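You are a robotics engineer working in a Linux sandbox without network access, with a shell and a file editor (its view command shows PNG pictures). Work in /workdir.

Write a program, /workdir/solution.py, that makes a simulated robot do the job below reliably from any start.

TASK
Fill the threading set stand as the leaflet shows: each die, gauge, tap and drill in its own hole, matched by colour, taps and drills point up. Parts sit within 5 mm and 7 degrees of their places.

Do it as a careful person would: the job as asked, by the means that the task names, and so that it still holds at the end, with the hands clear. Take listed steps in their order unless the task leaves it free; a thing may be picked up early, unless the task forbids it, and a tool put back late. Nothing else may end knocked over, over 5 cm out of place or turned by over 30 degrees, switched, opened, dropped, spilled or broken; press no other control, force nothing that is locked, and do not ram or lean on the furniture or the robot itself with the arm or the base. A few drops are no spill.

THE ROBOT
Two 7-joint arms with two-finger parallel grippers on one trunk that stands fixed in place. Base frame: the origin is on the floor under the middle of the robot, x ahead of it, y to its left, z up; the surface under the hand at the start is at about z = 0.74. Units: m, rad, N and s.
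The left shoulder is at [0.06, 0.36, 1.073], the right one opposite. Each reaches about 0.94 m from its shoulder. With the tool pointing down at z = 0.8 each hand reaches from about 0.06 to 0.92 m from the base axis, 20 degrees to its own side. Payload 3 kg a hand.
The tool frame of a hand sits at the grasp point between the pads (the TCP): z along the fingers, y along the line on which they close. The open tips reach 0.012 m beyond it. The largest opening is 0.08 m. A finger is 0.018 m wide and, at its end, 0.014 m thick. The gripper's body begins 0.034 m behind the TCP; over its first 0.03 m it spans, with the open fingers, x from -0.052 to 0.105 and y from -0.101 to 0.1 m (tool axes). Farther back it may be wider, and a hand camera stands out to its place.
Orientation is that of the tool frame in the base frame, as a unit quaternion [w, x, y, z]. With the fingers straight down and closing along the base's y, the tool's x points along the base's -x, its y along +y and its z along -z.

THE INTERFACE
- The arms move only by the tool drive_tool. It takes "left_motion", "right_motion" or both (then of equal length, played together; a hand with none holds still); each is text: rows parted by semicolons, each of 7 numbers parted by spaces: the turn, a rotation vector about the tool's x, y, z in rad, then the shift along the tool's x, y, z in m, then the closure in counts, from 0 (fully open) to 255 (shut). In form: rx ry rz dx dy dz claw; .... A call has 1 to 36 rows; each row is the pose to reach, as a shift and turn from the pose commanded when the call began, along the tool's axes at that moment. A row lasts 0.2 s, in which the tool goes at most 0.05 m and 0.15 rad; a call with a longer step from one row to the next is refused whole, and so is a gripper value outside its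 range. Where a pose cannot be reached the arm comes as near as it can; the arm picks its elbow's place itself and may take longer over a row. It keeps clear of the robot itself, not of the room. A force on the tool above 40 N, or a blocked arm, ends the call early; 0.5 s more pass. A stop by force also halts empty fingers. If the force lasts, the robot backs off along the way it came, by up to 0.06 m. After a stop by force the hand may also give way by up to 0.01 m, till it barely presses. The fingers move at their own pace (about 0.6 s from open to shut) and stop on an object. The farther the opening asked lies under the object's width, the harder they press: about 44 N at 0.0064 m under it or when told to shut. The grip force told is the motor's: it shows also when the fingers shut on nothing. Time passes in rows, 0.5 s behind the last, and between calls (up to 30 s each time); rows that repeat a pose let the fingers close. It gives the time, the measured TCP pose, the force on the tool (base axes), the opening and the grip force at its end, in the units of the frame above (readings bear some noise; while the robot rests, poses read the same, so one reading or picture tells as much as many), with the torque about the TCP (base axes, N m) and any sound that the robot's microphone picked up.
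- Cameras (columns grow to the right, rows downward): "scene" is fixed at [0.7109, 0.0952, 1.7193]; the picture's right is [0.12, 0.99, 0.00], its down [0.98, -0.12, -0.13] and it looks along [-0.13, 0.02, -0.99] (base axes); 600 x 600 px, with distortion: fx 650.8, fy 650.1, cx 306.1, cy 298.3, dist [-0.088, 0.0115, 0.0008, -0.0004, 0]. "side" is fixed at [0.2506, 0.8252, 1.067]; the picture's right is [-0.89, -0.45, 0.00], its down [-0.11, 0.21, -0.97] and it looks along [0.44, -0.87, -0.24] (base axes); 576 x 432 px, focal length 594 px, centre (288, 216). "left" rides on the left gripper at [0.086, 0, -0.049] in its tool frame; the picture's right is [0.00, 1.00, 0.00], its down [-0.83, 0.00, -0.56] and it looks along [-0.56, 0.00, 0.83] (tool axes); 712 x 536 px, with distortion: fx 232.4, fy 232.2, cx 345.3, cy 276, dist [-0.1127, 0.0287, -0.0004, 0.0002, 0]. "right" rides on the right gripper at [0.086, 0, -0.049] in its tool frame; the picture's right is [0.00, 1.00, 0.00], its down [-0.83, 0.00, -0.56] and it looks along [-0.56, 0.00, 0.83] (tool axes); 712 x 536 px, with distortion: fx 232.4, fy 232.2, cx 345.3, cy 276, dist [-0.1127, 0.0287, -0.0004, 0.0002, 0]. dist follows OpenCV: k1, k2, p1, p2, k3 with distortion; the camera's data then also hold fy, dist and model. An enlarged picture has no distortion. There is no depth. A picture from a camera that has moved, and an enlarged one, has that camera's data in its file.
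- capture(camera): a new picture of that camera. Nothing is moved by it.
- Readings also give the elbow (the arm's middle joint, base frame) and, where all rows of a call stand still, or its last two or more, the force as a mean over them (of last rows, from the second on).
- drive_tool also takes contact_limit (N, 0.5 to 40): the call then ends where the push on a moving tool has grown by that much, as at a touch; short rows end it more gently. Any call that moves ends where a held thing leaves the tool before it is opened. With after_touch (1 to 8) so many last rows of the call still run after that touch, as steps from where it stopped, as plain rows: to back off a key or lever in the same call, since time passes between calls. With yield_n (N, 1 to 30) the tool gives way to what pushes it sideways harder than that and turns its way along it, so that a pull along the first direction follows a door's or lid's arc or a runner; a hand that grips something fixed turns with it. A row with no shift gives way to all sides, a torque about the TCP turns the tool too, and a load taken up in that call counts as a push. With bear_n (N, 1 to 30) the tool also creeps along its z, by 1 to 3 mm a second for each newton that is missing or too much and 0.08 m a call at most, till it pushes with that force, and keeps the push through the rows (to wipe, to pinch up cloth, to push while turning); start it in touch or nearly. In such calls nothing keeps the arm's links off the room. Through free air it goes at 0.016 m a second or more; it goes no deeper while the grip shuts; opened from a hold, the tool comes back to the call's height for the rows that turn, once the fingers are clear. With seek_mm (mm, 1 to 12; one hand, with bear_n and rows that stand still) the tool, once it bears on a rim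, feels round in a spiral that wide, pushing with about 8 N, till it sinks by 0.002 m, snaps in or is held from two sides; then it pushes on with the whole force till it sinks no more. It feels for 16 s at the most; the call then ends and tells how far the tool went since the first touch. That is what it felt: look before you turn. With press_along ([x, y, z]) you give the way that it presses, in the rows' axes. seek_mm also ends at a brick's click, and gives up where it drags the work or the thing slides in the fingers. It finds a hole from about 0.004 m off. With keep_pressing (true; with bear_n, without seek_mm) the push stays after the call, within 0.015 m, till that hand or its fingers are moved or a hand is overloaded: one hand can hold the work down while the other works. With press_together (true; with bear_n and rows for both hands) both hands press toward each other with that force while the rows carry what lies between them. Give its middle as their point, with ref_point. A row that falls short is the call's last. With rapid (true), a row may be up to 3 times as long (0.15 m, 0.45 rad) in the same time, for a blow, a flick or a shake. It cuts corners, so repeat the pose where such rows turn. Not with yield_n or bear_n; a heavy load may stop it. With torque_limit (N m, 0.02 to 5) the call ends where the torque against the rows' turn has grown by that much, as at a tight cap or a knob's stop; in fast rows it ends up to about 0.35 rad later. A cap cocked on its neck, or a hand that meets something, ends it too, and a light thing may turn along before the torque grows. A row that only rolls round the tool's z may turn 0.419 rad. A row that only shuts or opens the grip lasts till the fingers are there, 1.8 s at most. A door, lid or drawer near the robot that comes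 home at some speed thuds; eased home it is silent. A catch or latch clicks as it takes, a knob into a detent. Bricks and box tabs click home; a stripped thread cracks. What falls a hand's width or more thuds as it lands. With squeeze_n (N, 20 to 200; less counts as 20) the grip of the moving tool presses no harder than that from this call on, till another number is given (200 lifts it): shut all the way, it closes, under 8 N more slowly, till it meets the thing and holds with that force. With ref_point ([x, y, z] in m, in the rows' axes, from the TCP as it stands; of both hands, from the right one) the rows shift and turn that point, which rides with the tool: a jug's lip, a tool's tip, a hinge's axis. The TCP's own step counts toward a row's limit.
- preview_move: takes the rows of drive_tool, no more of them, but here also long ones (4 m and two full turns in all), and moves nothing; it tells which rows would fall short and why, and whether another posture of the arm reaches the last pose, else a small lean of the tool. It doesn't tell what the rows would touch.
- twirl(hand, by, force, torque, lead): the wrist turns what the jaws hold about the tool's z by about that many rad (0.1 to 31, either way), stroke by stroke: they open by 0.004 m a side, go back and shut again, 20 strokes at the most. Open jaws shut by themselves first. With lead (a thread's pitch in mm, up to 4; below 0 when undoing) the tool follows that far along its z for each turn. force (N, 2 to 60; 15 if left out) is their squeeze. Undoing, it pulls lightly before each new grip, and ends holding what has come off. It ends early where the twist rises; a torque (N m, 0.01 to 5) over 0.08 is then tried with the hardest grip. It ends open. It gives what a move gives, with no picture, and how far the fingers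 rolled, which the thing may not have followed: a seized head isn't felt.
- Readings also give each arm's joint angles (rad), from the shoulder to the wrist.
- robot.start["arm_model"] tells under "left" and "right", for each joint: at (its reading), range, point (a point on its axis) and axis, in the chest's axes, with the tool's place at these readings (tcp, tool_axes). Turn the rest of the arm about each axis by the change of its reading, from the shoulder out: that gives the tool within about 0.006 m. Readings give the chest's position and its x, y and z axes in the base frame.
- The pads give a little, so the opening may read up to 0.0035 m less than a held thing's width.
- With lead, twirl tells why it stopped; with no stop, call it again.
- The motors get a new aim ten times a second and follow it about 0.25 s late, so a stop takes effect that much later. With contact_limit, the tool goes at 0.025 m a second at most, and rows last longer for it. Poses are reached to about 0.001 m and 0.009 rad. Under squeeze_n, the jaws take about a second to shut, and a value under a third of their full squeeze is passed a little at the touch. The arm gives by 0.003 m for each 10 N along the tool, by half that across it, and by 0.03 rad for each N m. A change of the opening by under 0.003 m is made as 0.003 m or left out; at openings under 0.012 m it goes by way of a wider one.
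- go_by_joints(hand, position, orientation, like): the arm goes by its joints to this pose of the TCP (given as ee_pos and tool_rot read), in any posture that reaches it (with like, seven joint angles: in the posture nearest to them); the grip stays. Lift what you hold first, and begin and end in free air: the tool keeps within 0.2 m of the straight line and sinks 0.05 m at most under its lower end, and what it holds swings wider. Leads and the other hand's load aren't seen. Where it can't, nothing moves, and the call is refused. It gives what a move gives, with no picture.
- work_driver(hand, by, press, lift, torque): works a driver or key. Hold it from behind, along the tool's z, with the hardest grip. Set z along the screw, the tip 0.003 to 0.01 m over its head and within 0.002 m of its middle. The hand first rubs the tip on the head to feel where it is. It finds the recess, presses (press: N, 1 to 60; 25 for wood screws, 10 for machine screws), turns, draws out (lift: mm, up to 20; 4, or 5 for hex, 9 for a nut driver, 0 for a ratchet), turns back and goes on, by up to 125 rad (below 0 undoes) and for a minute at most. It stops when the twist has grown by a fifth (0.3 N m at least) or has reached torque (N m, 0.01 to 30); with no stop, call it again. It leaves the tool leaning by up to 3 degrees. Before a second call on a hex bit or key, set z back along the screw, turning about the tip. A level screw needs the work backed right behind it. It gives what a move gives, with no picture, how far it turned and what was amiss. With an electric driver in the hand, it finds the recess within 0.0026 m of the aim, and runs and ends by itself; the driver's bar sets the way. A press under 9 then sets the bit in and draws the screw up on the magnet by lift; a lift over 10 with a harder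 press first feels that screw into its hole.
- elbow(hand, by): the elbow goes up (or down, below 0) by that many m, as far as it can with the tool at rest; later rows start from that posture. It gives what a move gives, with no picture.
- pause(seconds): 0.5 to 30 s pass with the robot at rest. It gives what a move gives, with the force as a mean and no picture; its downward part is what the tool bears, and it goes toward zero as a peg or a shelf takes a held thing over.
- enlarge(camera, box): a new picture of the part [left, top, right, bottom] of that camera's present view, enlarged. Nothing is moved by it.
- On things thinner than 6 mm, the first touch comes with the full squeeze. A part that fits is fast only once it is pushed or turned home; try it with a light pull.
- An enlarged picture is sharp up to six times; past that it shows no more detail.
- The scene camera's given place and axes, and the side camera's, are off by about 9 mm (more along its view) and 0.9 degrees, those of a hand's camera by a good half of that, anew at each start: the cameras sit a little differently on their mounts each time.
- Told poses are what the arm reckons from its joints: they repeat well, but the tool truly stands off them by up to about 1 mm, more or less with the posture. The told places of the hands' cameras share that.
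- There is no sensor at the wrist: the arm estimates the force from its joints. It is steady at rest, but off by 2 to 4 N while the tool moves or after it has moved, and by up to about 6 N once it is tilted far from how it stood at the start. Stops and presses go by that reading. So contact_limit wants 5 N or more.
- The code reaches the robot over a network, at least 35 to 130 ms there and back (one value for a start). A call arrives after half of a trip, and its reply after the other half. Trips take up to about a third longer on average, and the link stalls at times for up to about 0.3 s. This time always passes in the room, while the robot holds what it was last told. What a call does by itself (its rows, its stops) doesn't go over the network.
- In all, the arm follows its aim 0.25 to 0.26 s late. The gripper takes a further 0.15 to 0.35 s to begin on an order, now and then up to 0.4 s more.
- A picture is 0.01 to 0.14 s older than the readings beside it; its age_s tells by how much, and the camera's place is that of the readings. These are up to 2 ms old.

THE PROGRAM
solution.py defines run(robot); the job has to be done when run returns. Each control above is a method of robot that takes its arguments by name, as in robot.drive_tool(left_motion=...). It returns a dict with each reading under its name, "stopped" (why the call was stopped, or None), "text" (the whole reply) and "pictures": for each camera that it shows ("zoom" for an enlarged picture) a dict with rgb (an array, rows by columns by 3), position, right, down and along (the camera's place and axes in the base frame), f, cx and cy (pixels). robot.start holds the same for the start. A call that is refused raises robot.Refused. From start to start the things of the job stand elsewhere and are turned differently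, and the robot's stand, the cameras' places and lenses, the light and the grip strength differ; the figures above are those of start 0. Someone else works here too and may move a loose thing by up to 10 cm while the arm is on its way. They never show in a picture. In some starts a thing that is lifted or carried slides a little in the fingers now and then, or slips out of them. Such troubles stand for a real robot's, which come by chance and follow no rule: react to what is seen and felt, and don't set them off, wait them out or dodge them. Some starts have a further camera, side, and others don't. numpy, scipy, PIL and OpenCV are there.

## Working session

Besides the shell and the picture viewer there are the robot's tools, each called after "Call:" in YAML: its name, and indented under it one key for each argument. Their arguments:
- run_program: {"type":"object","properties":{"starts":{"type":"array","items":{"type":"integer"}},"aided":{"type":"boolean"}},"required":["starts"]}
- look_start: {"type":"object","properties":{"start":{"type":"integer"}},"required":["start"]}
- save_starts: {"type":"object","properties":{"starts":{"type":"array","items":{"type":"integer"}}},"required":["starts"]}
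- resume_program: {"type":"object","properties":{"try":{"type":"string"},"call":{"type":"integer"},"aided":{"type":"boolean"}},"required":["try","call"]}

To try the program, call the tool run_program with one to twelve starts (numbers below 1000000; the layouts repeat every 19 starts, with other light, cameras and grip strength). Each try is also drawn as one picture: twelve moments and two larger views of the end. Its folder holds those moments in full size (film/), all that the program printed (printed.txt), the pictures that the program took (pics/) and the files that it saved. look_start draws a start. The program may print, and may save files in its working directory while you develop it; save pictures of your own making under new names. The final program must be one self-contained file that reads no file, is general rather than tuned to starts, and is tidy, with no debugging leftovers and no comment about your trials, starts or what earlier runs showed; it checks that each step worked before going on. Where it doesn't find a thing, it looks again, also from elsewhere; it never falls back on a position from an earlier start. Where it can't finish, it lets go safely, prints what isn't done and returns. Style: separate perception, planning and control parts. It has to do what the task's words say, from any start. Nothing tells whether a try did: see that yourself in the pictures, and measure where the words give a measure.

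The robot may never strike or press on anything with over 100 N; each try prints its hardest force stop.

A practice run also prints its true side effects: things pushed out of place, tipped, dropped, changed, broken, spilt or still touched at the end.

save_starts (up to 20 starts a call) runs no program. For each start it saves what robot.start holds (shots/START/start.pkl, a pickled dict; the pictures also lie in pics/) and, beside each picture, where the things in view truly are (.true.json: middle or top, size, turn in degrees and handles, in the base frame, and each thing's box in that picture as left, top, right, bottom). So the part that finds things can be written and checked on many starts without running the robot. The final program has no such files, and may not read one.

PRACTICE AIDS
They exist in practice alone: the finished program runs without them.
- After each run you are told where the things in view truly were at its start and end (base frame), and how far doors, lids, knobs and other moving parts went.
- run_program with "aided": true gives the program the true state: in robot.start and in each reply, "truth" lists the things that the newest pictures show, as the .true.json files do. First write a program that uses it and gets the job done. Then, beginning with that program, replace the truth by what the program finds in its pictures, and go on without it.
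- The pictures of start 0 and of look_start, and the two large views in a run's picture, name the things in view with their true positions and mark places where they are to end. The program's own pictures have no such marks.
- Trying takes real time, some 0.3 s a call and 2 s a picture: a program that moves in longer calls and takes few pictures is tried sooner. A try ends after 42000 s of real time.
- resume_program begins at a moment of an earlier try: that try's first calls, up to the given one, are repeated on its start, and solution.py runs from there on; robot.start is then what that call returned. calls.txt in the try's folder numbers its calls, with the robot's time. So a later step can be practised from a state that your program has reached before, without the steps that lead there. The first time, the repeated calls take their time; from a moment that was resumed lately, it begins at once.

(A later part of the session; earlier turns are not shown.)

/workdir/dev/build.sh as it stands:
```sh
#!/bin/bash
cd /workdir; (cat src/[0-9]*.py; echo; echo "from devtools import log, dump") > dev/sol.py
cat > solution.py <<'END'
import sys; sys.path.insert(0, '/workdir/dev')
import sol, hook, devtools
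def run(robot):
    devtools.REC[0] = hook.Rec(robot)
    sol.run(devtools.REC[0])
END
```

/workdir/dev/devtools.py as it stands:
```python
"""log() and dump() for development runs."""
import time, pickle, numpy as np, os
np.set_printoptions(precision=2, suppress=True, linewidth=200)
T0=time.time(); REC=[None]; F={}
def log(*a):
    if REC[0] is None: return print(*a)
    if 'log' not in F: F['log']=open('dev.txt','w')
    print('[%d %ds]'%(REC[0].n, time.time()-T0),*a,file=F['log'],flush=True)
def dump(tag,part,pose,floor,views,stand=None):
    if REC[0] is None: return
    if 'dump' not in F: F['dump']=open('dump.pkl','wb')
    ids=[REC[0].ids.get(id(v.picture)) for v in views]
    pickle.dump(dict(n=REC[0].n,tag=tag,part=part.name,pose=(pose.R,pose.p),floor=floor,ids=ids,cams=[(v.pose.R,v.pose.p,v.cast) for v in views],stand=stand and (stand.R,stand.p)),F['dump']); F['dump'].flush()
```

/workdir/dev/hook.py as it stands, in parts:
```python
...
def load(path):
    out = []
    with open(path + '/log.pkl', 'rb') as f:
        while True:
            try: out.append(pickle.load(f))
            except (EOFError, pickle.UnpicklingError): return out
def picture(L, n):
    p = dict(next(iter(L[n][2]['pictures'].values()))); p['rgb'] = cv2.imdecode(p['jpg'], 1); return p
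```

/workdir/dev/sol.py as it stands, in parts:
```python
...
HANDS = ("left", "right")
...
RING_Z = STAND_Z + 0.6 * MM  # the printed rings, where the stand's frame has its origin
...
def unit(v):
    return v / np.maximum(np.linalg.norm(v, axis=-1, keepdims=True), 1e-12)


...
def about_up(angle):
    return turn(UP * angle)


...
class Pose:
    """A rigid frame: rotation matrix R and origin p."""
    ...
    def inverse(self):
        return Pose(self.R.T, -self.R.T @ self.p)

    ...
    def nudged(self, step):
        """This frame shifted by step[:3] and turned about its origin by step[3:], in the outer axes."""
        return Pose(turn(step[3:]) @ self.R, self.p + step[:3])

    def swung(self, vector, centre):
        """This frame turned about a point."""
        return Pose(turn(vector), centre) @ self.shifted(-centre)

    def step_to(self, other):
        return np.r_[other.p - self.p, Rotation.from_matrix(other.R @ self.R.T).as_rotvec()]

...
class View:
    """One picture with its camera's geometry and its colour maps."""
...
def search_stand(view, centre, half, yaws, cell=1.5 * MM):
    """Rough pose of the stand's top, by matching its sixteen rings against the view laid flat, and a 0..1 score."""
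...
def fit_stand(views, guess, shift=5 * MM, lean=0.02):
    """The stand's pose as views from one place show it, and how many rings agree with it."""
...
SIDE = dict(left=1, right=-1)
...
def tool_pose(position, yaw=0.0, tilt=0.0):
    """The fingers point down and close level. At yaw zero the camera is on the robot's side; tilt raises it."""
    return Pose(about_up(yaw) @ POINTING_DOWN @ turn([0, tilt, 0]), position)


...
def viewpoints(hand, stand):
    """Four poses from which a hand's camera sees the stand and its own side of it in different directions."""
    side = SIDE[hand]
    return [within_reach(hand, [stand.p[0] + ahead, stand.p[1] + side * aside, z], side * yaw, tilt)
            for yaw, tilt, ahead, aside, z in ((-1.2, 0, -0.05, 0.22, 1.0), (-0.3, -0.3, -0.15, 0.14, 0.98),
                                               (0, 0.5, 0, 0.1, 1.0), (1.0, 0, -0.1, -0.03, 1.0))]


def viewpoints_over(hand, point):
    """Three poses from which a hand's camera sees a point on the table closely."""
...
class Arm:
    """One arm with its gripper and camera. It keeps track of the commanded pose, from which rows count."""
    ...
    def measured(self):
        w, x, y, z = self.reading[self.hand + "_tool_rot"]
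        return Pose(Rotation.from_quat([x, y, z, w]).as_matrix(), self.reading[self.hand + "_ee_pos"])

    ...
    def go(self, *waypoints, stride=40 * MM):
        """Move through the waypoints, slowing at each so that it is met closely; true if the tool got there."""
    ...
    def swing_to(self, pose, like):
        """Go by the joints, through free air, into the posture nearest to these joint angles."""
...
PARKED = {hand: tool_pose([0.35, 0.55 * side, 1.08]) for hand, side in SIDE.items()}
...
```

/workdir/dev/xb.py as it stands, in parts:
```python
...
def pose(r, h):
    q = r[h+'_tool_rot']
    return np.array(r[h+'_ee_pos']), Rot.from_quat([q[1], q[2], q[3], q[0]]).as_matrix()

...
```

```bash
cd /workdir/dev && cat > t18.py <<'E'
import sys,hook,numpy as np
np.set_printoptions(precision=2, suppress=True, linewidth=200)
L=hook.load('/workdir/runs/'+sys.argv[1]); hand=sys.argv[2]; last=None
for n,(name,kw,r) in enumerate(L):
    if hand+'_joint angles' in r:
        q=np.array(r[hand+'_joint angles']); p=np.array(r[hand+'_ee_pos'])
        if last is None or np.abs(q-last).max()>float(sys.argv[3]):
            print(n,name[:5],p,q,r[hand+'_gripper_force']); last=q
    if n>int(sys.argv[4]): break
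E
python3 t18.py 013_start1 left 0.5 700
```

```text
0 start [0.6  0.18 1.04] [ 0.24  0.1   0.09  2.02 -0.02  1.02  0.33] 0.1
1 drive [0.35 0.55 1.08] [-0.18 -0.7  -0.36  2.65 -0.25  1.16 -0.36] 0.0
13 drive [0.59 0.22 1.  ] [ 0.38  0.07 -0.13  2.17  0.02  0.9  -0.95] 0.0
20 drive [0.49 0.14 0.98] [ 0.39 -0.17  0.08  2.63 -0.09  0.39  0.26] 0.0
28 drive [0.64 0.1  1.  ] [0.35 0.64 0.02 1.29 0.16 1.68 0.35] 0.2
36 drive [ 0.54 -0.03  1.  ] [ 0.73  0.27 -0.05  1.9   0.02  0.97  1.68] 0.2
44 drive [0.35 0.55 1.08] [ 0.25 -0.86 -0.71  2.62 -0.54  1.29 -0.1 ] 0.1
76 drive [0.41 0.08 0.96] [ 1.21 -0.14 -0.55  2.53 -0.11  0.74 -0.55] 0.0
79 drive [0.36 0.03 0.96] [ 1.15 -0.13 -0.32  2.53 -0.06  0.74  0.68] 0.1
82 drive [ 0.39 -0.04  0.96] [ 1.12  0.06 -0.24  2.31  0.02  0.78  1.77] 0.0
85 drive [0.41 0.36 0.96] [ 0.88 -0.68 -0.96  2.79 -0.7   0.92 -0.79] 0.1
88 drive [0.36 0.31 0.96] [ 0.68 -0.69 -0.6   2.94 -0.49  0.87  0.33] 0.1
91 drive [0.39 0.24 0.96] [ 0.66 -0.46 -0.34  2.83 -0.21  0.76  1.41] 0.0
94 drive [0.73 0.08 0.96] [ 0.57  0.68 -0.24  1.38  0.17  1.1  -1.  ] 0.0
97 drive [0.68 0.03 0.96] [ 0.83  0.63 -0.43  1.51  0.28  1.06  0.14] 0.1
100 drive [ 0.71 -0.04  0.96] [ 0.88  0.88 -0.53  1.12  0.43  1.25  1.28] 0.1
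103 drive [0.73 0.36 0.96] [ 0.28  0.51 -0.33  1.68  0.19  0.99 -1.42] 0.0
106 drive [0.68 0.31 0.96] [ 0.56  0.39 -0.52  1.9   0.25  0.91 -0.28] 0.1
109 drive [0.71 0.24 0.96] [ 0.76  0.54 -0.66  1.74  0.38  0.99  0.85] 0.0
112 drive [0.35 0.55 1.08] [ 0.36 -0.95 -0.8   2.61 -0.64  1.35 -0.01] 0.0
171 drive [ 0.55 -0.22  0.9 ] [ 1.13  0.9  -0.39  1.2   0.32  1.12 -0.93] 0.1
204 drive [0.35 0.55 1.08] [ 0.32 -0.92 -0.77  2.62 -0.6   1.33 -0.04] 0.0
215 drive [0.58 0.23 1.  ] [ 1.37  0.12 -1.15  2.2   0.13  0.9  -1.06] 0.1
222 drive [0.48 0.15 0.98] [ 1.13 -0.26 -0.72  2.64 -0.48  0.43  0.52] 0.1
230 drive [0.63 0.12 1.  ] [ 0.84  0.72 -0.71  1.32  0.52  1.76  0.11] 0.1
238 drive [ 0.53 -0.02  1.  ] [ 1.6   0.41 -1.02  1.94  0.41  1.01  1.4 ] 0.1
246 drive [0.35 0.55 1.08] [ 0.74 -1.35 -0.95  2.56 -0.93  1.7   0.27] 0.1
278 drive [0.41 0.08 0.96] [ 2.13 -0.89 -1.41  2.46 -1.    1.15  0.08] 0.0
281 drive [0.36 0.03 0.96] [ 2.21 -0.6  -1.37  2.48 -0.76  0.95  1.18] 0.1
284 drive [ 0.39 -0.04  0.96] [ 2.69 -0.27 -1.79  2.29 -0.36  0.82  2.05] 0.0
287 drive [0.41 0.36 0.96] [ 1.21 -1.19 -1.24  2.73 -1.12  1.35 -0.48] 0.0
290 drive [0.36 0.31 0.96] [ 1.11 -1.04 -1.05  2.88 -0.94  1.18  0.67] 0.1
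293 drive [0.39 0.24 0.96] [ 1.22 -0.69 -0.95  2.8  -0.7   0.93  1.77] 0.1
296 drive [0.73 0.08 0.96] [ 2.81 -1.04 -1.99  1.34 -0.95  1.35 -0.48] 0.0
299 drive [0.68 0.03 0.96] [ 2.86 -0.94 -2.03  1.47 -0.86  1.27  0.72] 0.0
302 drive [0.69 0.   0.96] [ 2.86 -1.39 -1.56  1.31 -1.4   1.63  1.25] 0.0
305 drive [0.73 0.36 0.96] [ 2.17 -1.46 -1.46  1.59 -1.45  1.68 -0.67] 0.1
308 drive [0.68 0.31 0.96] [ 2.11 -1.42 -1.47  1.8  -1.4   1.63  0.58] 0.1
311 drive [0.71 0.24 0.96] [ 2.31 -1.37 -1.52  1.65 -1.36  1.6   1.73] 0.1
314 drive [0.35 0.55 1.08] [ 0.79 -1.42 -0.95  2.55 -0.96  1.76  0.31] 0.1
334 drive [0.28 0.08 0.96] [ 2.   -0.92 -1.16  2.74 -0.94  1.12  0.3 ] 0.0
337 drive [0.23 0.03 0.96] [ 2.06 -0.62 -1.02  2.72 -0.68  0.91  1.4 ] 0.0
340 drive [ 0.26 -0.04  0.96] [ 1.46 -0.14 -0.35  2.54 -0.07  0.74  2.07] 0.0
343 drive [0.28 0.27 0.96] [-0.59 -1.72  1.13  3.03  1.15  1.77 -1.29] 0.1
349 drive [0.27 0.25 0.96] [-0.5  -1.72  1.13  3.03  1.14  1.77 -0.2 ] 0.2
352 drive [0.56 0.08 0.96] [-1.38 -1.08  1.6   2.01  1.13  1.35 -1.49] 0.0
355 drive [0.51 0.03 0.96] [-1.21 -1.22  1.52  2.05  1.24  1.45 -0.31] 0.0
358 drive [ 0.54 -0.04  0.96] [-1.32 -1.32  1.53  1.81  1.32  1.55  0.91] 0.1
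361 drive [0.56 0.36 0.96] [-1.66 -0.97  1.52  2.27  1.06  1.24 -2.02] 0.1
364 drive [0.51 0.31 0.96] [-1.43 -1.16  1.41  2.41  1.18  1.38 -0.9 ] 0.0
367 drive [0.54 0.24 0.96] [-1.42 -1.31  1.42  2.29  1.28  1.51  0.32] 0.1
370 drive [0.79 0.09 0.96] [-2.27 -1.28  1.85  0.89  1.17  1.55 -1.28] 0.1
373 drive [0.76 0.03 0.96] [-2.15 -1.29  1.8   0.94  1.21  1.56 -0.11] 0.0
376 drive [ 0.74 -0.02  0.96] [-2.11 -1.32  1.76  0.89  1.26  1.58  1.06] 0.1
379 drive [0.81 0.36 0.96] [-2.49 -1.2   1.86  1.15  1.11  1.48 -1.71] 0.0
382 drive [0.76 0.31 0.96] [-2.2  -1.21  1.72  1.44  1.19  1.48 -0.66] 0.2
385 drive [0.79 0.24 0.96] [-2.23 -1.29  1.7   1.24  1.27  1.55  0.58] 0.0
388 drive [0.35 0.55 1.08] [-1.68 -1.07  0.88  2.59  0.75  1.46 -1.26] 0.0
418 drive [0.72 0.05 0.83] [-1.91 -1.33  1.93  1.38  1.2   1.19 -1.26] 0.0
433 drive [0.35 0.55 1.08] [-1.67 -1.07  0.88  2.59  0.75  1.46 -1.25] 0.1
444 drive [0.58 0.23 1.  ] [-1.5  -0.92  1.51  2.13  0.98  1.29 -1.62] 0.1
451 drive [0.48 0.15 0.98] [-0.94 -1.18  1.37  2.54  1.39  1.12 -0.71] 0.1
458 drive [0.63 0.11 1.  ] [-2.04 -1.07  1.82  1.28  0.97  2.   -0.1 ] 0.0
466 drive [ 0.53 -0.02  1.  ] [-1.3  -0.76  1.76  1.9   0.81  1.21  1.16] 0.1
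474 drive [0.35 0.55 1.08] [-0.91 -0.67  0.3   2.65  0.2   1.15 -0.76] 0.0
506 drive [0.71 0.11 0.96] [-0.22  0.69  0.73  1.56 -0.49  1.09 -0.67] 0.2
509 drive [0.66 0.06 0.96] [-0.02  0.55  0.56  1.69 -0.33  1.    0.46] 0.0
512 drive [ 0.68 -0.01  0.96] [ 0.26  0.69  0.36  1.4  -0.25  1.1   1.56] 0.0
515 drive [0.69 0.31 0.96] [-0.57  0.49  0.72  1.84 -0.39  0.96 -0.98] 0.1
518 drive [0.64 0.26 0.96] [-0.39  0.31  0.59  2.02 -0.21  0.87  0.11] 0.0
521 drive [0.67 0.19 0.96] [-0.13  0.41  0.44  1.86 -0.21  0.92  1.3 ] 0.1
524 drive [0.54 0.15 0.96] [-0.44  0.11  0.85  2.29 -0.11  0.78 -0.81] 0.0
527 drive [0.49 0.1  0.96] [-0.29  0.03  0.84  2.36 -0.03  0.76  0.36] 0.1
530 drive [0.51 0.03 0.96] [-0.11  0.24  0.76  2.15 -0.21  0.83  1.67] 0.1
533 drive [0.58 0.31 0.96] [-0.7   0.12  0.81  2.28 -0.12  0.79 -1.12] 0.0
536 drive [0.53 0.25 0.96] [-0.59 -0.04  0.81  2.42  0.04  0.75 -0.02] 0.1
539 drive [0.56 0.19 0.96] [-0.45  0.12  0.79  2.27 -0.12  0.79  1.32] 0.0
543 drive [0.59 0.24 0.82] [-0.51  0.56  0.7   2.19 -0.64  0.61  0.23] 0.1
552 drive [0.67 0.06 0.84] [-0.17  0.89  0.76  1.64 -0.73  0.93 -0.18] 23.1
571 drive [0.35 0.55 1.08] [-1.06 -0.71  0.43  2.64  0.3   1.18 -0.84] 0.1
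582 drive [0.58 0.24 1.  ] [-0.74  0.08  0.98  2.21 -0.08  0.89 -0.9 ] 0.0
589 drive [0.48 0.16 0.98] [-0.58 -0.4   1.11  2.63  0.66  0.48 -0.3 ] 0.0
598 drive [0.63 0.12 1.  ] [-2.19 -0.81  2.22  1.31  0.66  1.82  0.04] 0.0
606 drive [ 0.53 -0.01  1.  ] [-1.33 -0.66  1.82  1.92  0.72  1.14  1.21] 0.1
614 drive [0.35 0.55 1.08] [-0.82 -0.66  0.22  2.66  0.15  1.14 -0.71] 0.0
647 drive [0.54 0.15 0.96] [-0.3   0.1   0.71  2.29 -0.09  0.78 -0.83] 0.1
650 drive [0.49 0.1  0.96] [-0.17  0.02  0.71  2.36 -0.02  0.76  0.36] 0.1
653 drive [0.51 0.03 0.96] [-0.05  0.23  0.69  2.15 -0.2   0.83  1.66] 0.0
656 drive [0.71 0.11 0.96] [-0.28  0.72  0.83  1.56 -0.57  1.12 -0.62] 0.0
659 drive [0.66 0.06 0.96] [-0.13  0.58  0.7   1.7  -0.42  1.02  0.52] 0.0
662 drive [ 0.68 -0.01  0.96] [ 0.19  0.7   0.46  1.41 -0.32  1.11  1.59] 0.0
666 drive [0.54 0.25 0.82] [-0.55  0.42  0.71  2.4  -0.6   0.48 -0.39] 0.0
675 drive [0.61 0.07 0.82] [-0.03  0.69  0.54  1.9  -0.56  0.7   0.33] 23.4
694 drive [0.35 0.55 1.08] [-0.72 -0.65  0.12  2.65  0.08  1.14 -0.66] 0.1
```

```bash
cd /workdir && bash dev/build.sh && cat > solution.py <<'E'
import sys; sys.path.insert(0, '/workdir/dev')
from sol import *
import numpy as np
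np.set_printoptions(precision=2, suppress=True, linewidth=200)
def run(robot):
    for hand in HANDS:
        arm=Arm(robot,hand)
        def q(tag): print(tag, np.array(arm.reading[hand+'_joint angles']), np.array(arm.reading[hand+'_elbow']), arm.aim.step_to(arm.measured)*1000, arm.reading['time_s'], arm.reading.get('stopped'))
        St=Pose(p=[.63,.01,RING_Z])
        arm.go(PARKED[hand]); q('park')
        for k in range(3):
            for p in viewpoints(hand,St)+viewpoints_over(hand,np.array([.45,.1*SIDE[hand],.76])): arm.go(p)
            q('toured')
            if k==0:
                arm.reading=robot.elbow(hand=hand,by=0.3); q('elbow'); print(arm.reading['text'][:300])
            arm.go(PARKED[hand]); q('park')
            if k==1:
                arm.reading=robot.elbow(hand=hand,by=0.3); q('elbow'); print(arm.reading['text'][:300])
            if k==2:
                print(arm.swing_to(PARKED[hand],[-0.58,-0.6,0,2.65,0,1.1,-0.58])); q('swung'); print(arm.reading['text'][:300])
        if hand=='left':
            far=tool_pose([1.1,.5,1.0]); arm.go(tool_pose([.8,.5,1.0])); q('near')
            arm.go(far); q('far'); print(arm.measured.p, arm.reading['text'][:400])
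            arm.reading=robot.drive_tool(left_motion='0 0 0 0.02 0 0 0;0 0 0 0.02 0 0 0'); print(arm.measured.p)
            arm.aim=arm.measured; arm.go(PARKED[hand])
E
```

```text
(no output)
```

Call:
run_program:
  starts: [1]
  aided: true

```text
start 1: the program ran to its end; ended at 175 s after 60 calls; force stops 0; side effects: none; picture: runs/014_start1/film.png
truly, at the start (base frame, m): threading set stand middle [0.631, 0.014, 0.758], turned 167.0 degrees; yellow-banded round die middle [0.551, -0.219, 0.77], turned -84.0 degrees; thread plug gauge middle [0.649, 0.203, 0.779], turned -98.0 degrees; yellow-banded thread tap middle [0.727, -0.225, 0.78], turned -84.0 degrees; yellow-banded drill bit middle [0.764, 0.188, 0.798], turned -98.0 degrees; blue-banded round die middle [0.595, 0.237, 0.771], turned -98.0 degrees; thread plug gauge middle [0.669, -0.232, 0.781], turned -84.0 degrees; blue-banded thread tap middle [0.713, 0.247, 0.784], turned -98.0 degrees; blue-banded drill bit middle [0.778, -0.167, 0.802], turned -84.0 degrees; red-banded round die middle [0.537, 0.245, 0.773], turned -98.0 degrees; thread plug gauge middle [0.663, -0.18, 0.783], turned -84.0 degrees; red-banded thread tap middle [0.706, 0.196, 0.788], turned -98.0 degrees; red-banded drill bit middle [0.784, -0.219, 0.81], turned -84.0 degrees; green-banded round die middle [0.608, -0.212, 0.775], turned -84.0 degrees; thread plug gauge middle [0.656, 0.255, 0.785], turned -98.0 degrees; green-banded thread tap middle [0.721, -0.174, 0.795], turned -84.0 degrees
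truly, at the end (base frame, m): threading set stand middle [0.631, 0.014, 0.758], turned 167.0 degrees; yellow-banded round die middle [0.551, -0.219, 0.77], turned -84.0 degrees; thread plug gauge middle [0.649, 0.203, 0.779], turned -98.0 degrees; yellow-banded thread tap middle [0.727, -0.225, 0.78], turned -84.0 degrees; yellow-banded drill bit middle [0.764, 0.188, 0.798], turned -98.0 degrees; blue-banded round die middle [0.595, 0.237, 0.771], turned -98.0 degrees; thread plug gauge middle [0.669, -0.232, 0.781], turned -84.0 degrees; blue-banded thread tap middle [0.713, 0.247, 0.784], turned -98.0 degrees; blue-banded drill bit middle [0.778, -0.167, 0.802], turned -84.0 degrees; red-banded round die middle [0.537, 0.245, 0.773], turned -98.0 degrees; thread plug gauge middle [0.663, -0.18, 0.783], turned -84.0 degrees; red-banded thread tap middle [0.706, 0.196, 0.788], turned -98.0 degrees; red-banded drill bit middle [0.784, -0.219, 0.81], turned -84.0 degrees; green-banded round die middle [0.608, -0.212, 0.775], turned -84.0 degrees; thread plug gauge middle [0.656, 0.255, 0.785], turned -98.0 degrees; green-banded thread tap middle [0.721, -0.174, 0.795], turned -84.0 degrees
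0. 0.] 88.0 None
[0.84 0.5  1.  ] time_s: 88.0
left_ee_pos: [0.8426, 0.4989, 1.0]
left_tool_rot: [0.001, -0.003, 1.0, -0.002]
left_wrist_force: [-0.5, -0.2, -0.1]
left_wrist_torque: [0.03, -0.12, -0.12]
left_opening: 0.0801
left_gripper_force: 0.0
left_joint angles: [-0.206, 1.157, 0.117, 0.417, -0.103, 1.569, -0.154]
left_elbow: [0.3768, 0.4169, 1.125]
left hand out of reach, approached as far as the arm can: row 2 (row 2: the ar
[0.82 0.5  1.  ]
park [-0.23 -0.68 -0.32  2.65 -0.22  1.16 -0.39] [-0.08 -0.35  1.37] [-0.3 -0.3  0.4  0.   0.   0. ] 95.2 None
toured [ 0.33 -0.08  0.41  2.47  0.04  0.74  1.61] [ 0.1  -0.31  1.39] [-0.29 -0.33  0.   -0.87 -1.8  -2.25] 116.5 None
elbow [ 0.33 -0.08  0.41  2.47  0.04  0.74  1.61] [ 0.1  -0.31  1.39] [-0.39 -0.33  0.1  -0.87 -1.8  -0.45] 117.4 None
time_s: 117.4
left_ee_pos: [0.3505, 0.552, 1.0813]
left_tool_rot: [0.0, 0.0, 1.0, 0.002]
left_wrist_force: [0.4, -0.4, 0.1]
left_wrist_torque: [0.1, 0.08, 0.04]
left_opening: 0.0801
left_gripper_force: 0.1
left_joint angles: [-0.49, -0.644, -0.086, 2.648, -0.059, 1.134, -0.532]
left_elbow: [-0.0531,
park [ 0.05 -0.77 -0.56  2.64 -0.4   1.22 -0.23] [-0.11 -0.41  1.35] [-0.4 -0.3  0.   0.  -2.   2. ] 121.2 None
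toured [ 0.75 -0.07 -0.01  2.47 -0.    0.75  1.64] [ 0.1  -0.32  1.39] [-0.89 -0.03  0.5  -3.6   1.74  2.22] 142.5 None
park [ 0.35 -0.94 -0.78  2.62 -0.62  1.34 -0.03] [-0.13 -0.49  1.31] [-1.2  0.1 -0.3  2.  -2.  -2. ] 146.3 None
elbow [-0.39 -0.66 -0.18  2.65 -0.12  1.14 -0.48] [-0.06 -0.33  1.37] [ 0.1 -0.2  0.5  2.  -2.  -2. ] 148.1 None
time_s: 148.1
left_ee_pos: [0.3506, 0.5524, 1.0812]
left_tool_rot: [0.0, 0.0, 1.0, 0.002]
left_wrist_force: [-0.3, -0.6, -1.3]
left_wrist_torque: [0.09, 0.02, -0.02]
left_opening: 0.0801
left_gripper_force: 0.0
left_joint angles: [-0.489, -0.644, -0.086, 2.648, -0.059, 1.134, -0.532]
left_elbow: [-0
toured [ 0.12 -0.09  0.62  2.47  0.07  0.75  1.59] [ 0.09 -0.31  1.39] [-0.49 -0.53 -0.1  -4.47 -0.06 -0.45] 169.3 None
park [-0.15 -0.7  -0.39  2.65 -0.27  1.17 -0.35] [-0.09 -0.37  1.36] [-1.2 -0.3  0.3  2.   2.  -2. ] 173.1 None
True
swung [-0.57 -0.64 -0.01  2.65 -0.01  1.13 -0.57] [-0.04 -0.29  1.37] [0. 0. 0. 0. 0. 0.] 174.6 None
time_s: 174.6
left_ee_pos: [0.3504, 0.5522, 1.0814]
left_tool_rot: [0.0, 0.0, 1.0, 0.002]
left_wrist_force: [0.7, 0.2, -1.0]
left_wrist_torque: [0.06, 0.13, 0.09]
left_opening: 0.0801
left_gripper_force: 0.1
left_joint angles: [-0.489, -0.644, -0.086, 2.648, -0.059, 1.134, -0.532]
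left_elbow: [-0.05
```

```bash
cd /workdir && grep -v "^left_\|^right_\|^time_s" runs/014_start1/printed.txt | cut -c1-250 | head -24
```

```text
park [-0.18 -0.7  -0.36  2.65 -0.25  1.16 -0.36] [-0.09  0.36  1.36] [-1.  -0.2 -0.6  2.  -4.   2. ] 3.4 None
toured [ 0.42 -0.08  0.32  2.47  0.04  0.74  1.61] [0.1  0.31 1.39] [-0.09  0.23  0.2  -1.8  -0.87  2.25] 24.7 None
elbow [ 0.42 -0.08  0.32  2.47  0.04  0.74  1.61] [0.1  0.31 1.39] [-0.09  0.23  0.1  -1.8  -0.87  2.25] 25.6 None
park [ 0.11 -0.79 -0.61  2.63 -0.45  1.23 -0.19] [-0.11  0.43  1.34] [-0.7  0.2 -0.3  2.  -2.  -2. ] 29.4 None
toured [ 0.84 -0.07 -0.1   2.47 -0.01  0.74  1.65] [0.1  0.32 1.39] [-0.59 -0.07  0.    0.87 -1.8  -2.22] 50.6 None
park [ 0.41 -0.99 -0.83  2.6  -0.67  1.39  0.02] [-0.13  0.51  1.29] [-1.2  0.7 -0.2 -6.   0.   2. ] 54.5 None
elbow [-0.25 -0.68 -0.3   2.65 -0.2   1.15 -0.4 ] [-0.08  0.35  1.37] [-0.5  0.   0.   0.  -2.  -2. ] 56.1 None
toured [ 0.31 -0.08  0.43  2.47  0.05  0.74  1.61] [0.1  0.31 1.39] [-1.09  0.13  0.6   0.    0.    4.05] 77.4 None
park [ 0.   -0.74 -0.52  2.64 -0.37  1.2  -0.26] [-0.1   0.4   1.35] [-1.3 -0.2 -0.7 -4.   2.   2. ] 81.2 None
True
swung [-0.57 -0.65 -0.01  2.65 -0.01  1.13 -0.57] [-0.04  0.29  1.37] [0. 0. 0. 0. 0. 0.] 83.0 None
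near [-0.28  0.75  0.14  1.15 -0.1   1.25 -0.14] [0.33 0.42 1.25] [ 0.4 -0.6  0.  -4.  -4.   2. ] 86.4 None
STOPPED left [-257.4   -1.1    0.    -4.    -2.     6. ] None
far [-0.21  1.16  0.12  0.42 -0.1   1.57 -0.15] [0.38 0.42 1.12] [0. 0. 0. 0. 0. 0.] 88.0 None
[0.84 0.5  1.  ] time_s: 88.0
left hand out of reach, approached as far as the arm can: row 2 (row 2: the ar
[0.82 0.5  1.  ]
park [-0.23 -0.68 -0.32  2.65 -0.22  1.16 -0.39] [-0.08 -0.35  1.37] [-0.3 -0.3  0.4  0.   0.   0. ] 95.2 None
toured [ 0.33 -0.08  0.41  2.47  0.04  0.74  1.61] [ 0.1  -0.31  1.39] [-0.29 -0.33  0.   -0.87 -1.8  -2.25] 116.5 None
elbow [ 0.33 -0.08  0.41  2.47  0.04  0.74  1.61] [ 0.1  -0.31  1.39] [-0.39 -0.33  0.1  -0.87 -1.8  -0.45] 117.4 None
park [ 0.05 -0.77 -0.56  2.64 -0.4   1.22 -0.23] [-0.11 -0.41  1.35] [-0.4 -0.3  0.   0.  -2.   2. ] 121.2 None
toured [ 0.75 -0.07 -0.01  2.47 -0.    0.75  1.64] [ 0.1  -0.32  1.39] [-0.89 -0.03  0.5  -3.6   1.74  2.22] 142.5 None
park [ 0.35 -0.94 -0.78  2.62 -0.62  1.34 -0.03] [-0.13 -0.49  1.31] [-1.2  0.1 -0.3  2.  -2.  -2. ] 146.3 None
elbow [-0.39 -0.66 -0.18  2.65 -0.12  1.14 -0.48] [-0.06 -0.33  1.37] [ 0.1 -0.2  0.5  2.  -2.  -2. ] 148.1 None
```

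```bash
cd /workdir/dev && cat > t19.py <<'E'
import hook,sys,pickle,re
from sol import *
np.set_printoptions(precision=2, suppress=True, linewidth=200)
L=hook.load('/workdir/runs/013_start1')
St=Pose(about_up(2.9070),[.6310,.0144,RING_Z])
ends=[int(m[1]) for m in (re.match(r'\[(\d+) .*mount',l) for l in open('/workdir/runs/013_start1/dev.txt')) if m]
print(ends)
out=[]
for e in ends:
    caps=[n for n in range(e,e-45,-1) if L[n][0]=='capture'][:4][::-1]
    for n in caps:
        hand=L[n][1]['camera']
        whole=View(hook.picture(L,n)); v=View(hook.picture(L,n+1))
        rough,_=search_stand(whole,St.p[:2],(.05,.05),St.yaw+np.radians(np.arange(-5,5.1,1)))
        p,rings=fit_stand([v],rough,shift=.02); s=v.pose.inverse()@p
        p2,rings2=fit_stand([whole],p,shift=.02)
        r=L[n-1][2]
        out.append(dict(n=n,hand=hand,told=(v.told.R,v.told.p),seen=(s.R,s.p),rings=rings,q=r[hand+'_joint angles'],age=v.picture.get('age_s'),d=p.step_to(p2)*1000,tq=r[hand+'_wrist_torque']))
pickle.dump((out,L[0][2]['arm_model'],L[0][2]['chest position'],L[0][2]['chest axes']),open('kin.pkl','wb'))
for o in out[:8]: print(o['n'],o['hand'],o['rings'],o['age'],o['d'])
print(L[0][2]['arm_model']['left'])
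E
python3 t19.py
```

```text
[43, 74, 245, 276, 473, 504, 613, 645, 736, 768, 857, 889, 1021, 1052, 1138, 1170, 1517, 1548, 2027, 2059, 2204, 2235, 2477, 2508]
14 left 16 0.026 [-0.54  0.06 -0.02 -0.   -0.    0.86]
21 left 16 0.024 [ -0.33   0.85   2.05  -1.81 -16.53   5.8 ]
29 left 16 0.035 [ 0.15  0.04  0.13 10.42 12.24 -0.79]
37 left 16 0.034 [ 0.02 -0.02  0.55  3.57 -0.27  0.27]
46 right 16 0.046 [0. 0. 0. 0. 0. 0.]
53 right 16 0.034 [-0.51 -0.34  0.6  -0.24  2.83  3.46]
60 right 16 0.044 [-0.08 -0.02 -0.76 -6.13 15.14  2.27]
68 right 16 0.021 [-0.17  0.26  0.44  9.45  3.17  2.01]
{'at': [0.23614, 0.09966, 0.0946, 2.02214, -0.0171, 1.01927, 0.33371], 'range': [[-2.86234, 2.86234], [-1.72788, 1.72788], [-2.86234, 2.86234], [0.10472, 3.03687], [-2.86234, 2.86234], [-0.57596, 3.12414], [-3.64774, 2.07694]], 'point': [[0.06, 0.36, 0.0], [0.06, 0.36, 0.0], [0.0906, 0.3526, 0.3144], [0.1682, 0.3259, 0.3063], [0.5182, 0.2047, 0.1757], [0.5182, 0.2047, 0.1757], [0.6015, 0.1759, 0.0687]], 'axis': [[0.0, 0.0, -1.0], [0.234, 0.9722, 0.0], [-0.0968, 0.0233, -0.995], [0.3243, 0.9459, -0.0094], [-0.8046, 0.281, 0.5232], [0.3327, 0.943, 0.0051], [-0.0025, -0.0045, 1.0]], 'slides': [False, False, False, False, False, False, False], 'tcp': [0.6017, 0.1763, -0.0313], 'tool_axes': [[-1.0, 0.0054, -0.0025], [0.0054, 1.0, 0.0045], [0.0025, 0.0045, -1.0]]}
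```

```bash
cd /workdir/dev && cat > t20.py <<'E'
import pickle
from sol import *
np.set_printoptions(precision=2, suppress=True, linewidth=200)
out,model,cp,ca=pickle.load(open('kin.pkl','rb'))
St=Pose(about_up(2.9070),[.6310,.0144,RING_Z])
for hand in HANDS:
    m=model[hand]; D=[o for o in out if o['hand']==hand and o['rings']>=14]
    def joints(q):
        T=Pose(np.array(ca).T,cp); res=[]
        for p,a,at,qq in zip(m['point'],m['axis'],m['at'],q):
            res.append((T(p),T.R@unit(np.array(a)))); T=T@Pose().swung(unit(np.array(a))*(qq-at),np.array(p))
        return res
    J=[joints(o['q']) for o in D]
    def res(x):
        st=St.nudged(np.r_[x[6:8],0,0,0,x[8]]); r=[]
        for o,j in zip(D,J):
            cam=Pose(*o['told'])
            for (p,a),d in list(zip(j,x[9:16]))[::-1]: cam=cam.swung(a*d,p)
            r.append(st.step_to(cam@Pose().nudged(x[:6])@Pose(*o['seen']))*1000)
        return np.array(r)
    for js in (1e-6,0.003):
        sig=np.array([6e-3]*3+[.01]*3+[.05,.05,.1]+[js]*7)
        x=least_squares(lambda x:np.r_[(res(x)/[.5,.5,.5,2,2,2]).ravel(),x/sig],np.zeros(16),x_scale=sig).x
        print(hand,len(D),js,'x',x*1000,'rms',res(x).std(0))
    if hand=='left': print(res(x)[:16])
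E
python3 t20.py
```

```text
left 46 1e-06 x [  3.19  -5.23  -2.82   1.68  -4.72  -2.35  -1.39   1.36 -10.88  -0.     0.    -0.    -0.     0.     0.    -0.  ] rms [0.86 1.37 1.18 2.15 3.   2.46]
left 46 0.003 x [ 1.36 -5.22 -2.12  1.76 -1.57 -2.47 -0.22 -0.42 -4.7  -0.01  2.26 -1.42 -2.17  7.08 -0.06  0.08] rms [0.16 0.27 0.2  0.73 0.48 0.47]
[[-0.28 -0.5  -0.33 -0.66 -0.13  0.19]
 [-0.05  0.03  0.23  0.43 -0.03  0.38]
 [ 0.19 -0.09  0.17 -0.79  0.37  0.75]
 [ 0.17 -0.21 -0.19 -0.25 -0.09  0.73]
 [ 0.07 -0.42 -0.12 -0.41 -0.44 -0.  ]
 [-0.05 -0.09  0.11  0.21 -0.08  0.25]
 [ 0.02 -0.05  0.15  0.13 -0.29  0.46]
 [-0.1  -0.27 -0.24 -0.51 -0.71  0.35]
 [-0.07 -0.38 -0.4  -0.29 -0.42 -0.27]
 [ 0.05 -0.01 -0.15  0.19 -0.74 -0.01]
 [ 0.31  0.32 -0.23  0.93 -0.57  0.07]
 [ 0.1  -0.41 -0.22  0.33 -0.26  0.3 ]
 [-0.09 -0.54 -0.25 -0.27 -0.24  0.04]
 [-0.02  0.04 -0.11  0.29 -0.27  0.35]
 [ 0.24  0.01 -0.02  0.49 -0.67  0.16]
 [ 0.16 -0.21 -0.31 -0.28 -0.5   0.27]]
right 44 1e-06 x [ 0.17 -5.94 -5.25 -1.29  6.85  1.58  0.1  -0.09 -1.88  0.   -0.   -0.   -0.   -0.    0.   -0.  ] rms [0.16 0.29 0.18 0.92 0.58 0.41]
right 44 0.003 x [ 0.15 -5.97 -5.22 -1.36  6.82  1.63  0.05 -0.11 -1.66  0.   -0.26 -0.02 -0.13 -0.21  0.31 -0.22] rms [0.17 0.24 0.16 0.92 0.54 0.47]
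```

```bash
cd /workdir/dev && cat > t21.py <<'E'
import pickle
from sol import *
np.set_printoptions(precision=2, suppress=True, linewidth=200)
out,model,cp,ca=pickle.load(open('kin.pkl','rb'))
St=Pose(about_up(2.9070),[.6310,.0144,RING_Z])
def joints(hand,q):
    m=model[hand]; T=Pose(np.array(ca).T,cp); res=[]
    for p,a,at,qq in zip(m['point'],m['axis'],m['at'],q):
        res.append((T(p),T.R@unit(np.array(a)))); T=T@Pose().swung(unit(np.array(a))*(qq-at),np.array(p))
    return res
for o in out: o['J']=joints(o['hand'],o['q'])
def res(x,D):
    st=St.nudged(np.r_[x[:2],0,0,0,x[2]]); r=[]
    for o in D:
        y=x[3:16] if o['hand']=='left' else x[16:]
        cam=Pose(*o['told'])
        for (p,a),d in list(zip(o['J'],y[6:]))[::-1]: cam=cam.swung(a*d,p)
        r.append(st.step_to(cam@Pose().nudged(y[:6])@Pose(*o['seen']))*1000)
    return np.array(r)
for js in (1e-6,0.002,0.004):
  for both in (0,1):
    for k in (0,8):
        D=out[k:k+4+4*both]
        sig=np.array([.05,.05,.1]+([6e-3]*3+[.01]*3+[js]*7)*2)
        x=least_squares(lambda x:np.r_[(res(x,D)/[.25,.25,.25,1,1,1]).ravel(),x/sig],np.zeros(29),x_scale=sig).x
        print(js,both,k,'st',x[:3]*1000,'L',x[3:9]*1000,x[9:16]*1000,'R',x[16:22]*1000)
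        print('      own max',np.abs(res(x,D)).max(0),'all left rms',np.sqrt((res(x,[o for o in out if o['hand']=='left' and o['rings']>13])**2).mean(0)))
E
python3 t21.py
```

```text
1e-06 0 0 st [-0.86  1.13 -8.52] L [ 2.85 -5.4  -2.15  2.18 -2.63 -4.55] [-0. -0.  0. -0.  0.  0.  0.] R [0. 0. 0. 0. 0. 0.]
      own max [0.62 1.65 1.19 3.96 4.93 2.83] all left rms [0.78 1.49 1.51 4.44 2.86 2.32]
1e-06 0 8 st [ -2.     0.88 -10.71] L [ 2.84 -5.56 -2.77  1.62 -3.46 -1.93] [-0. -0.  0. -0.  0.  0. -0.] R [0. 0. 0. 0. 0. 0.]
      own max [0.57 1.85 1.08 3.44 1.99 3.43] all left rms [0.93 1.47 1.25 4.64 2.75 2.2 ]
1e-06 1 0 st [-0.21  0.39 -2.97] L [ 1.28 -5.28 -2.05  2.14  0.22 -9.17] [ 0. -0.  0. -0.  0. -0.  0.] R [ 0.96 -6.07 -5.43 -1.34  6.15  2.4 ]
      own max [0.91 1.8  1.18 5.69 5.13 2.71] all left rms [0.84 1.63 1.53 5.08 2.96 2.17]
1e-06 1 8 st [-0.68  0.29 -2.04] L [ 0.76 -5.29 -2.62  1.6   1.03 -9.26] [-0. -0.  0. -0.  0. -0.  0.] R [ 0.65 -6.29 -5.45 -1.17  6.71  1.54]
      own max [0.97 1.95 1.05 6.94 2.18 3.31] all left rms [0.87 1.57 1.26 5.51 2.81 2.06]
0.002 0 0 st [-0.6  -1.02 -2.42] L [ 0.8  -5.52 -2.02  1.71  0.38 -5.38] [-0.    1.28 -0.14 -1.59  6.27  0.18  0.17] R [0. 0. 0. 0. 0. 0.]
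      own max [0.13 0.22 0.4  0.83 0.39 0.35] all left rms [0.23 0.52 0.72 1.63 0.79 0.62]
0.002 0 8 st [-0.48 -0.75 -4.29] L [ 1.1  -5.23 -2.25  1.74 -1.22 -3.23] [-0.    2.21 -1.06 -2.22  6.52  0.34  0.07] R [0. 0. 0. 0. 0. 0.]
      own max [0.06 0.17 0.21 0.77 0.54 0.34] all left rms [0.25 0.36 0.27 0.95 0.45 0.51]
0.002 1 0 st [ 0.07  0.   -0.72] L [ 0.84 -5.5  -2.    1.78  0.26 -5.19] [-1.28  1.33 -0.72 -1.67  6.41  0.16  0.16] R [ 0.15 -6.07 -4.75 -0.87  6.64  2.12]
      own max [0.13 0.32 0.39 0.92 0.83 0.34] all left rms [0.23 0.45 0.62 1.62 0.72 0.62]
0.002 1 8 st [ 0.11  0.06 -2.13] L [ 0.96 -5.24 -2.22  1.76 -0.89 -3.73] [-1.32  2.2  -1.23 -2.26  6.6   0.38  0.09] R [ 0.48 -5.94 -5.04 -1.15  6.01  2.29]
      own max [0.27 0.21 0.21 1.05 0.57 0.33] all left rms [0.24 0.36 0.24 1.07 0.47 0.54]
0.004 0 0 st [-0.05 -0.48 -2.11] L [ 1.01 -5.44 -2.12  1.66 -0.44 -3.97] [-0.01  2.34 -1.52 -2.71  6.92  0.45  0.39] R [0. 0. 0. 0. 0. 0.]
      own max [0.1  0.17 0.31 0.57 0.26 0.32] all left rms [0.14 0.42 0.2  1.26 0.45 0.75]
0.004 0 8 st [-0.29 -0.71 -3.9 ] L [ 1.09 -5.16 -2.26  1.74 -1.37 -2.97] [-0.01  2.59 -1.32 -2.36  7.04  0.24  0.26] R [0. 0. 0. 0. 0. 0.]
      own max [0.07 0.13 0.17 0.59 0.67 0.25] all left rms [0.24 0.35 0.26 0.83 0.52 0.53]
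0.004 1 0 st [ 0.26 -0.02 -1.06] L [ 0.96 -5.45 -2.12  1.66 -0.35 -4.1 ] [-0.86  2.35 -1.5  -2.74  6.94  0.45  0.42] R [ 0.24 -6.09 -4.7  -0.91  6.41  2.48]
      own max [0.12 0.29 0.31 0.58 0.83 0.36] all left rms [0.14 0.43 0.2  1.3  0.45 0.77]
0.004 1 8 st [ 0.2   0.02 -2.07] L [ 0.99 -5.17 -2.25  1.73 -1.16 -3.29] [-1.32  2.59 -1.34 -2.38  7.09  0.27  0.32] R [ 0.48 -5.92 -5.   -1.1   6.    2.33]
      own max [0.26 0.21 0.19 0.75 0.66 0.26] all left rms [0.24 0.35 0.25 0.91 0.53 0.55]
```

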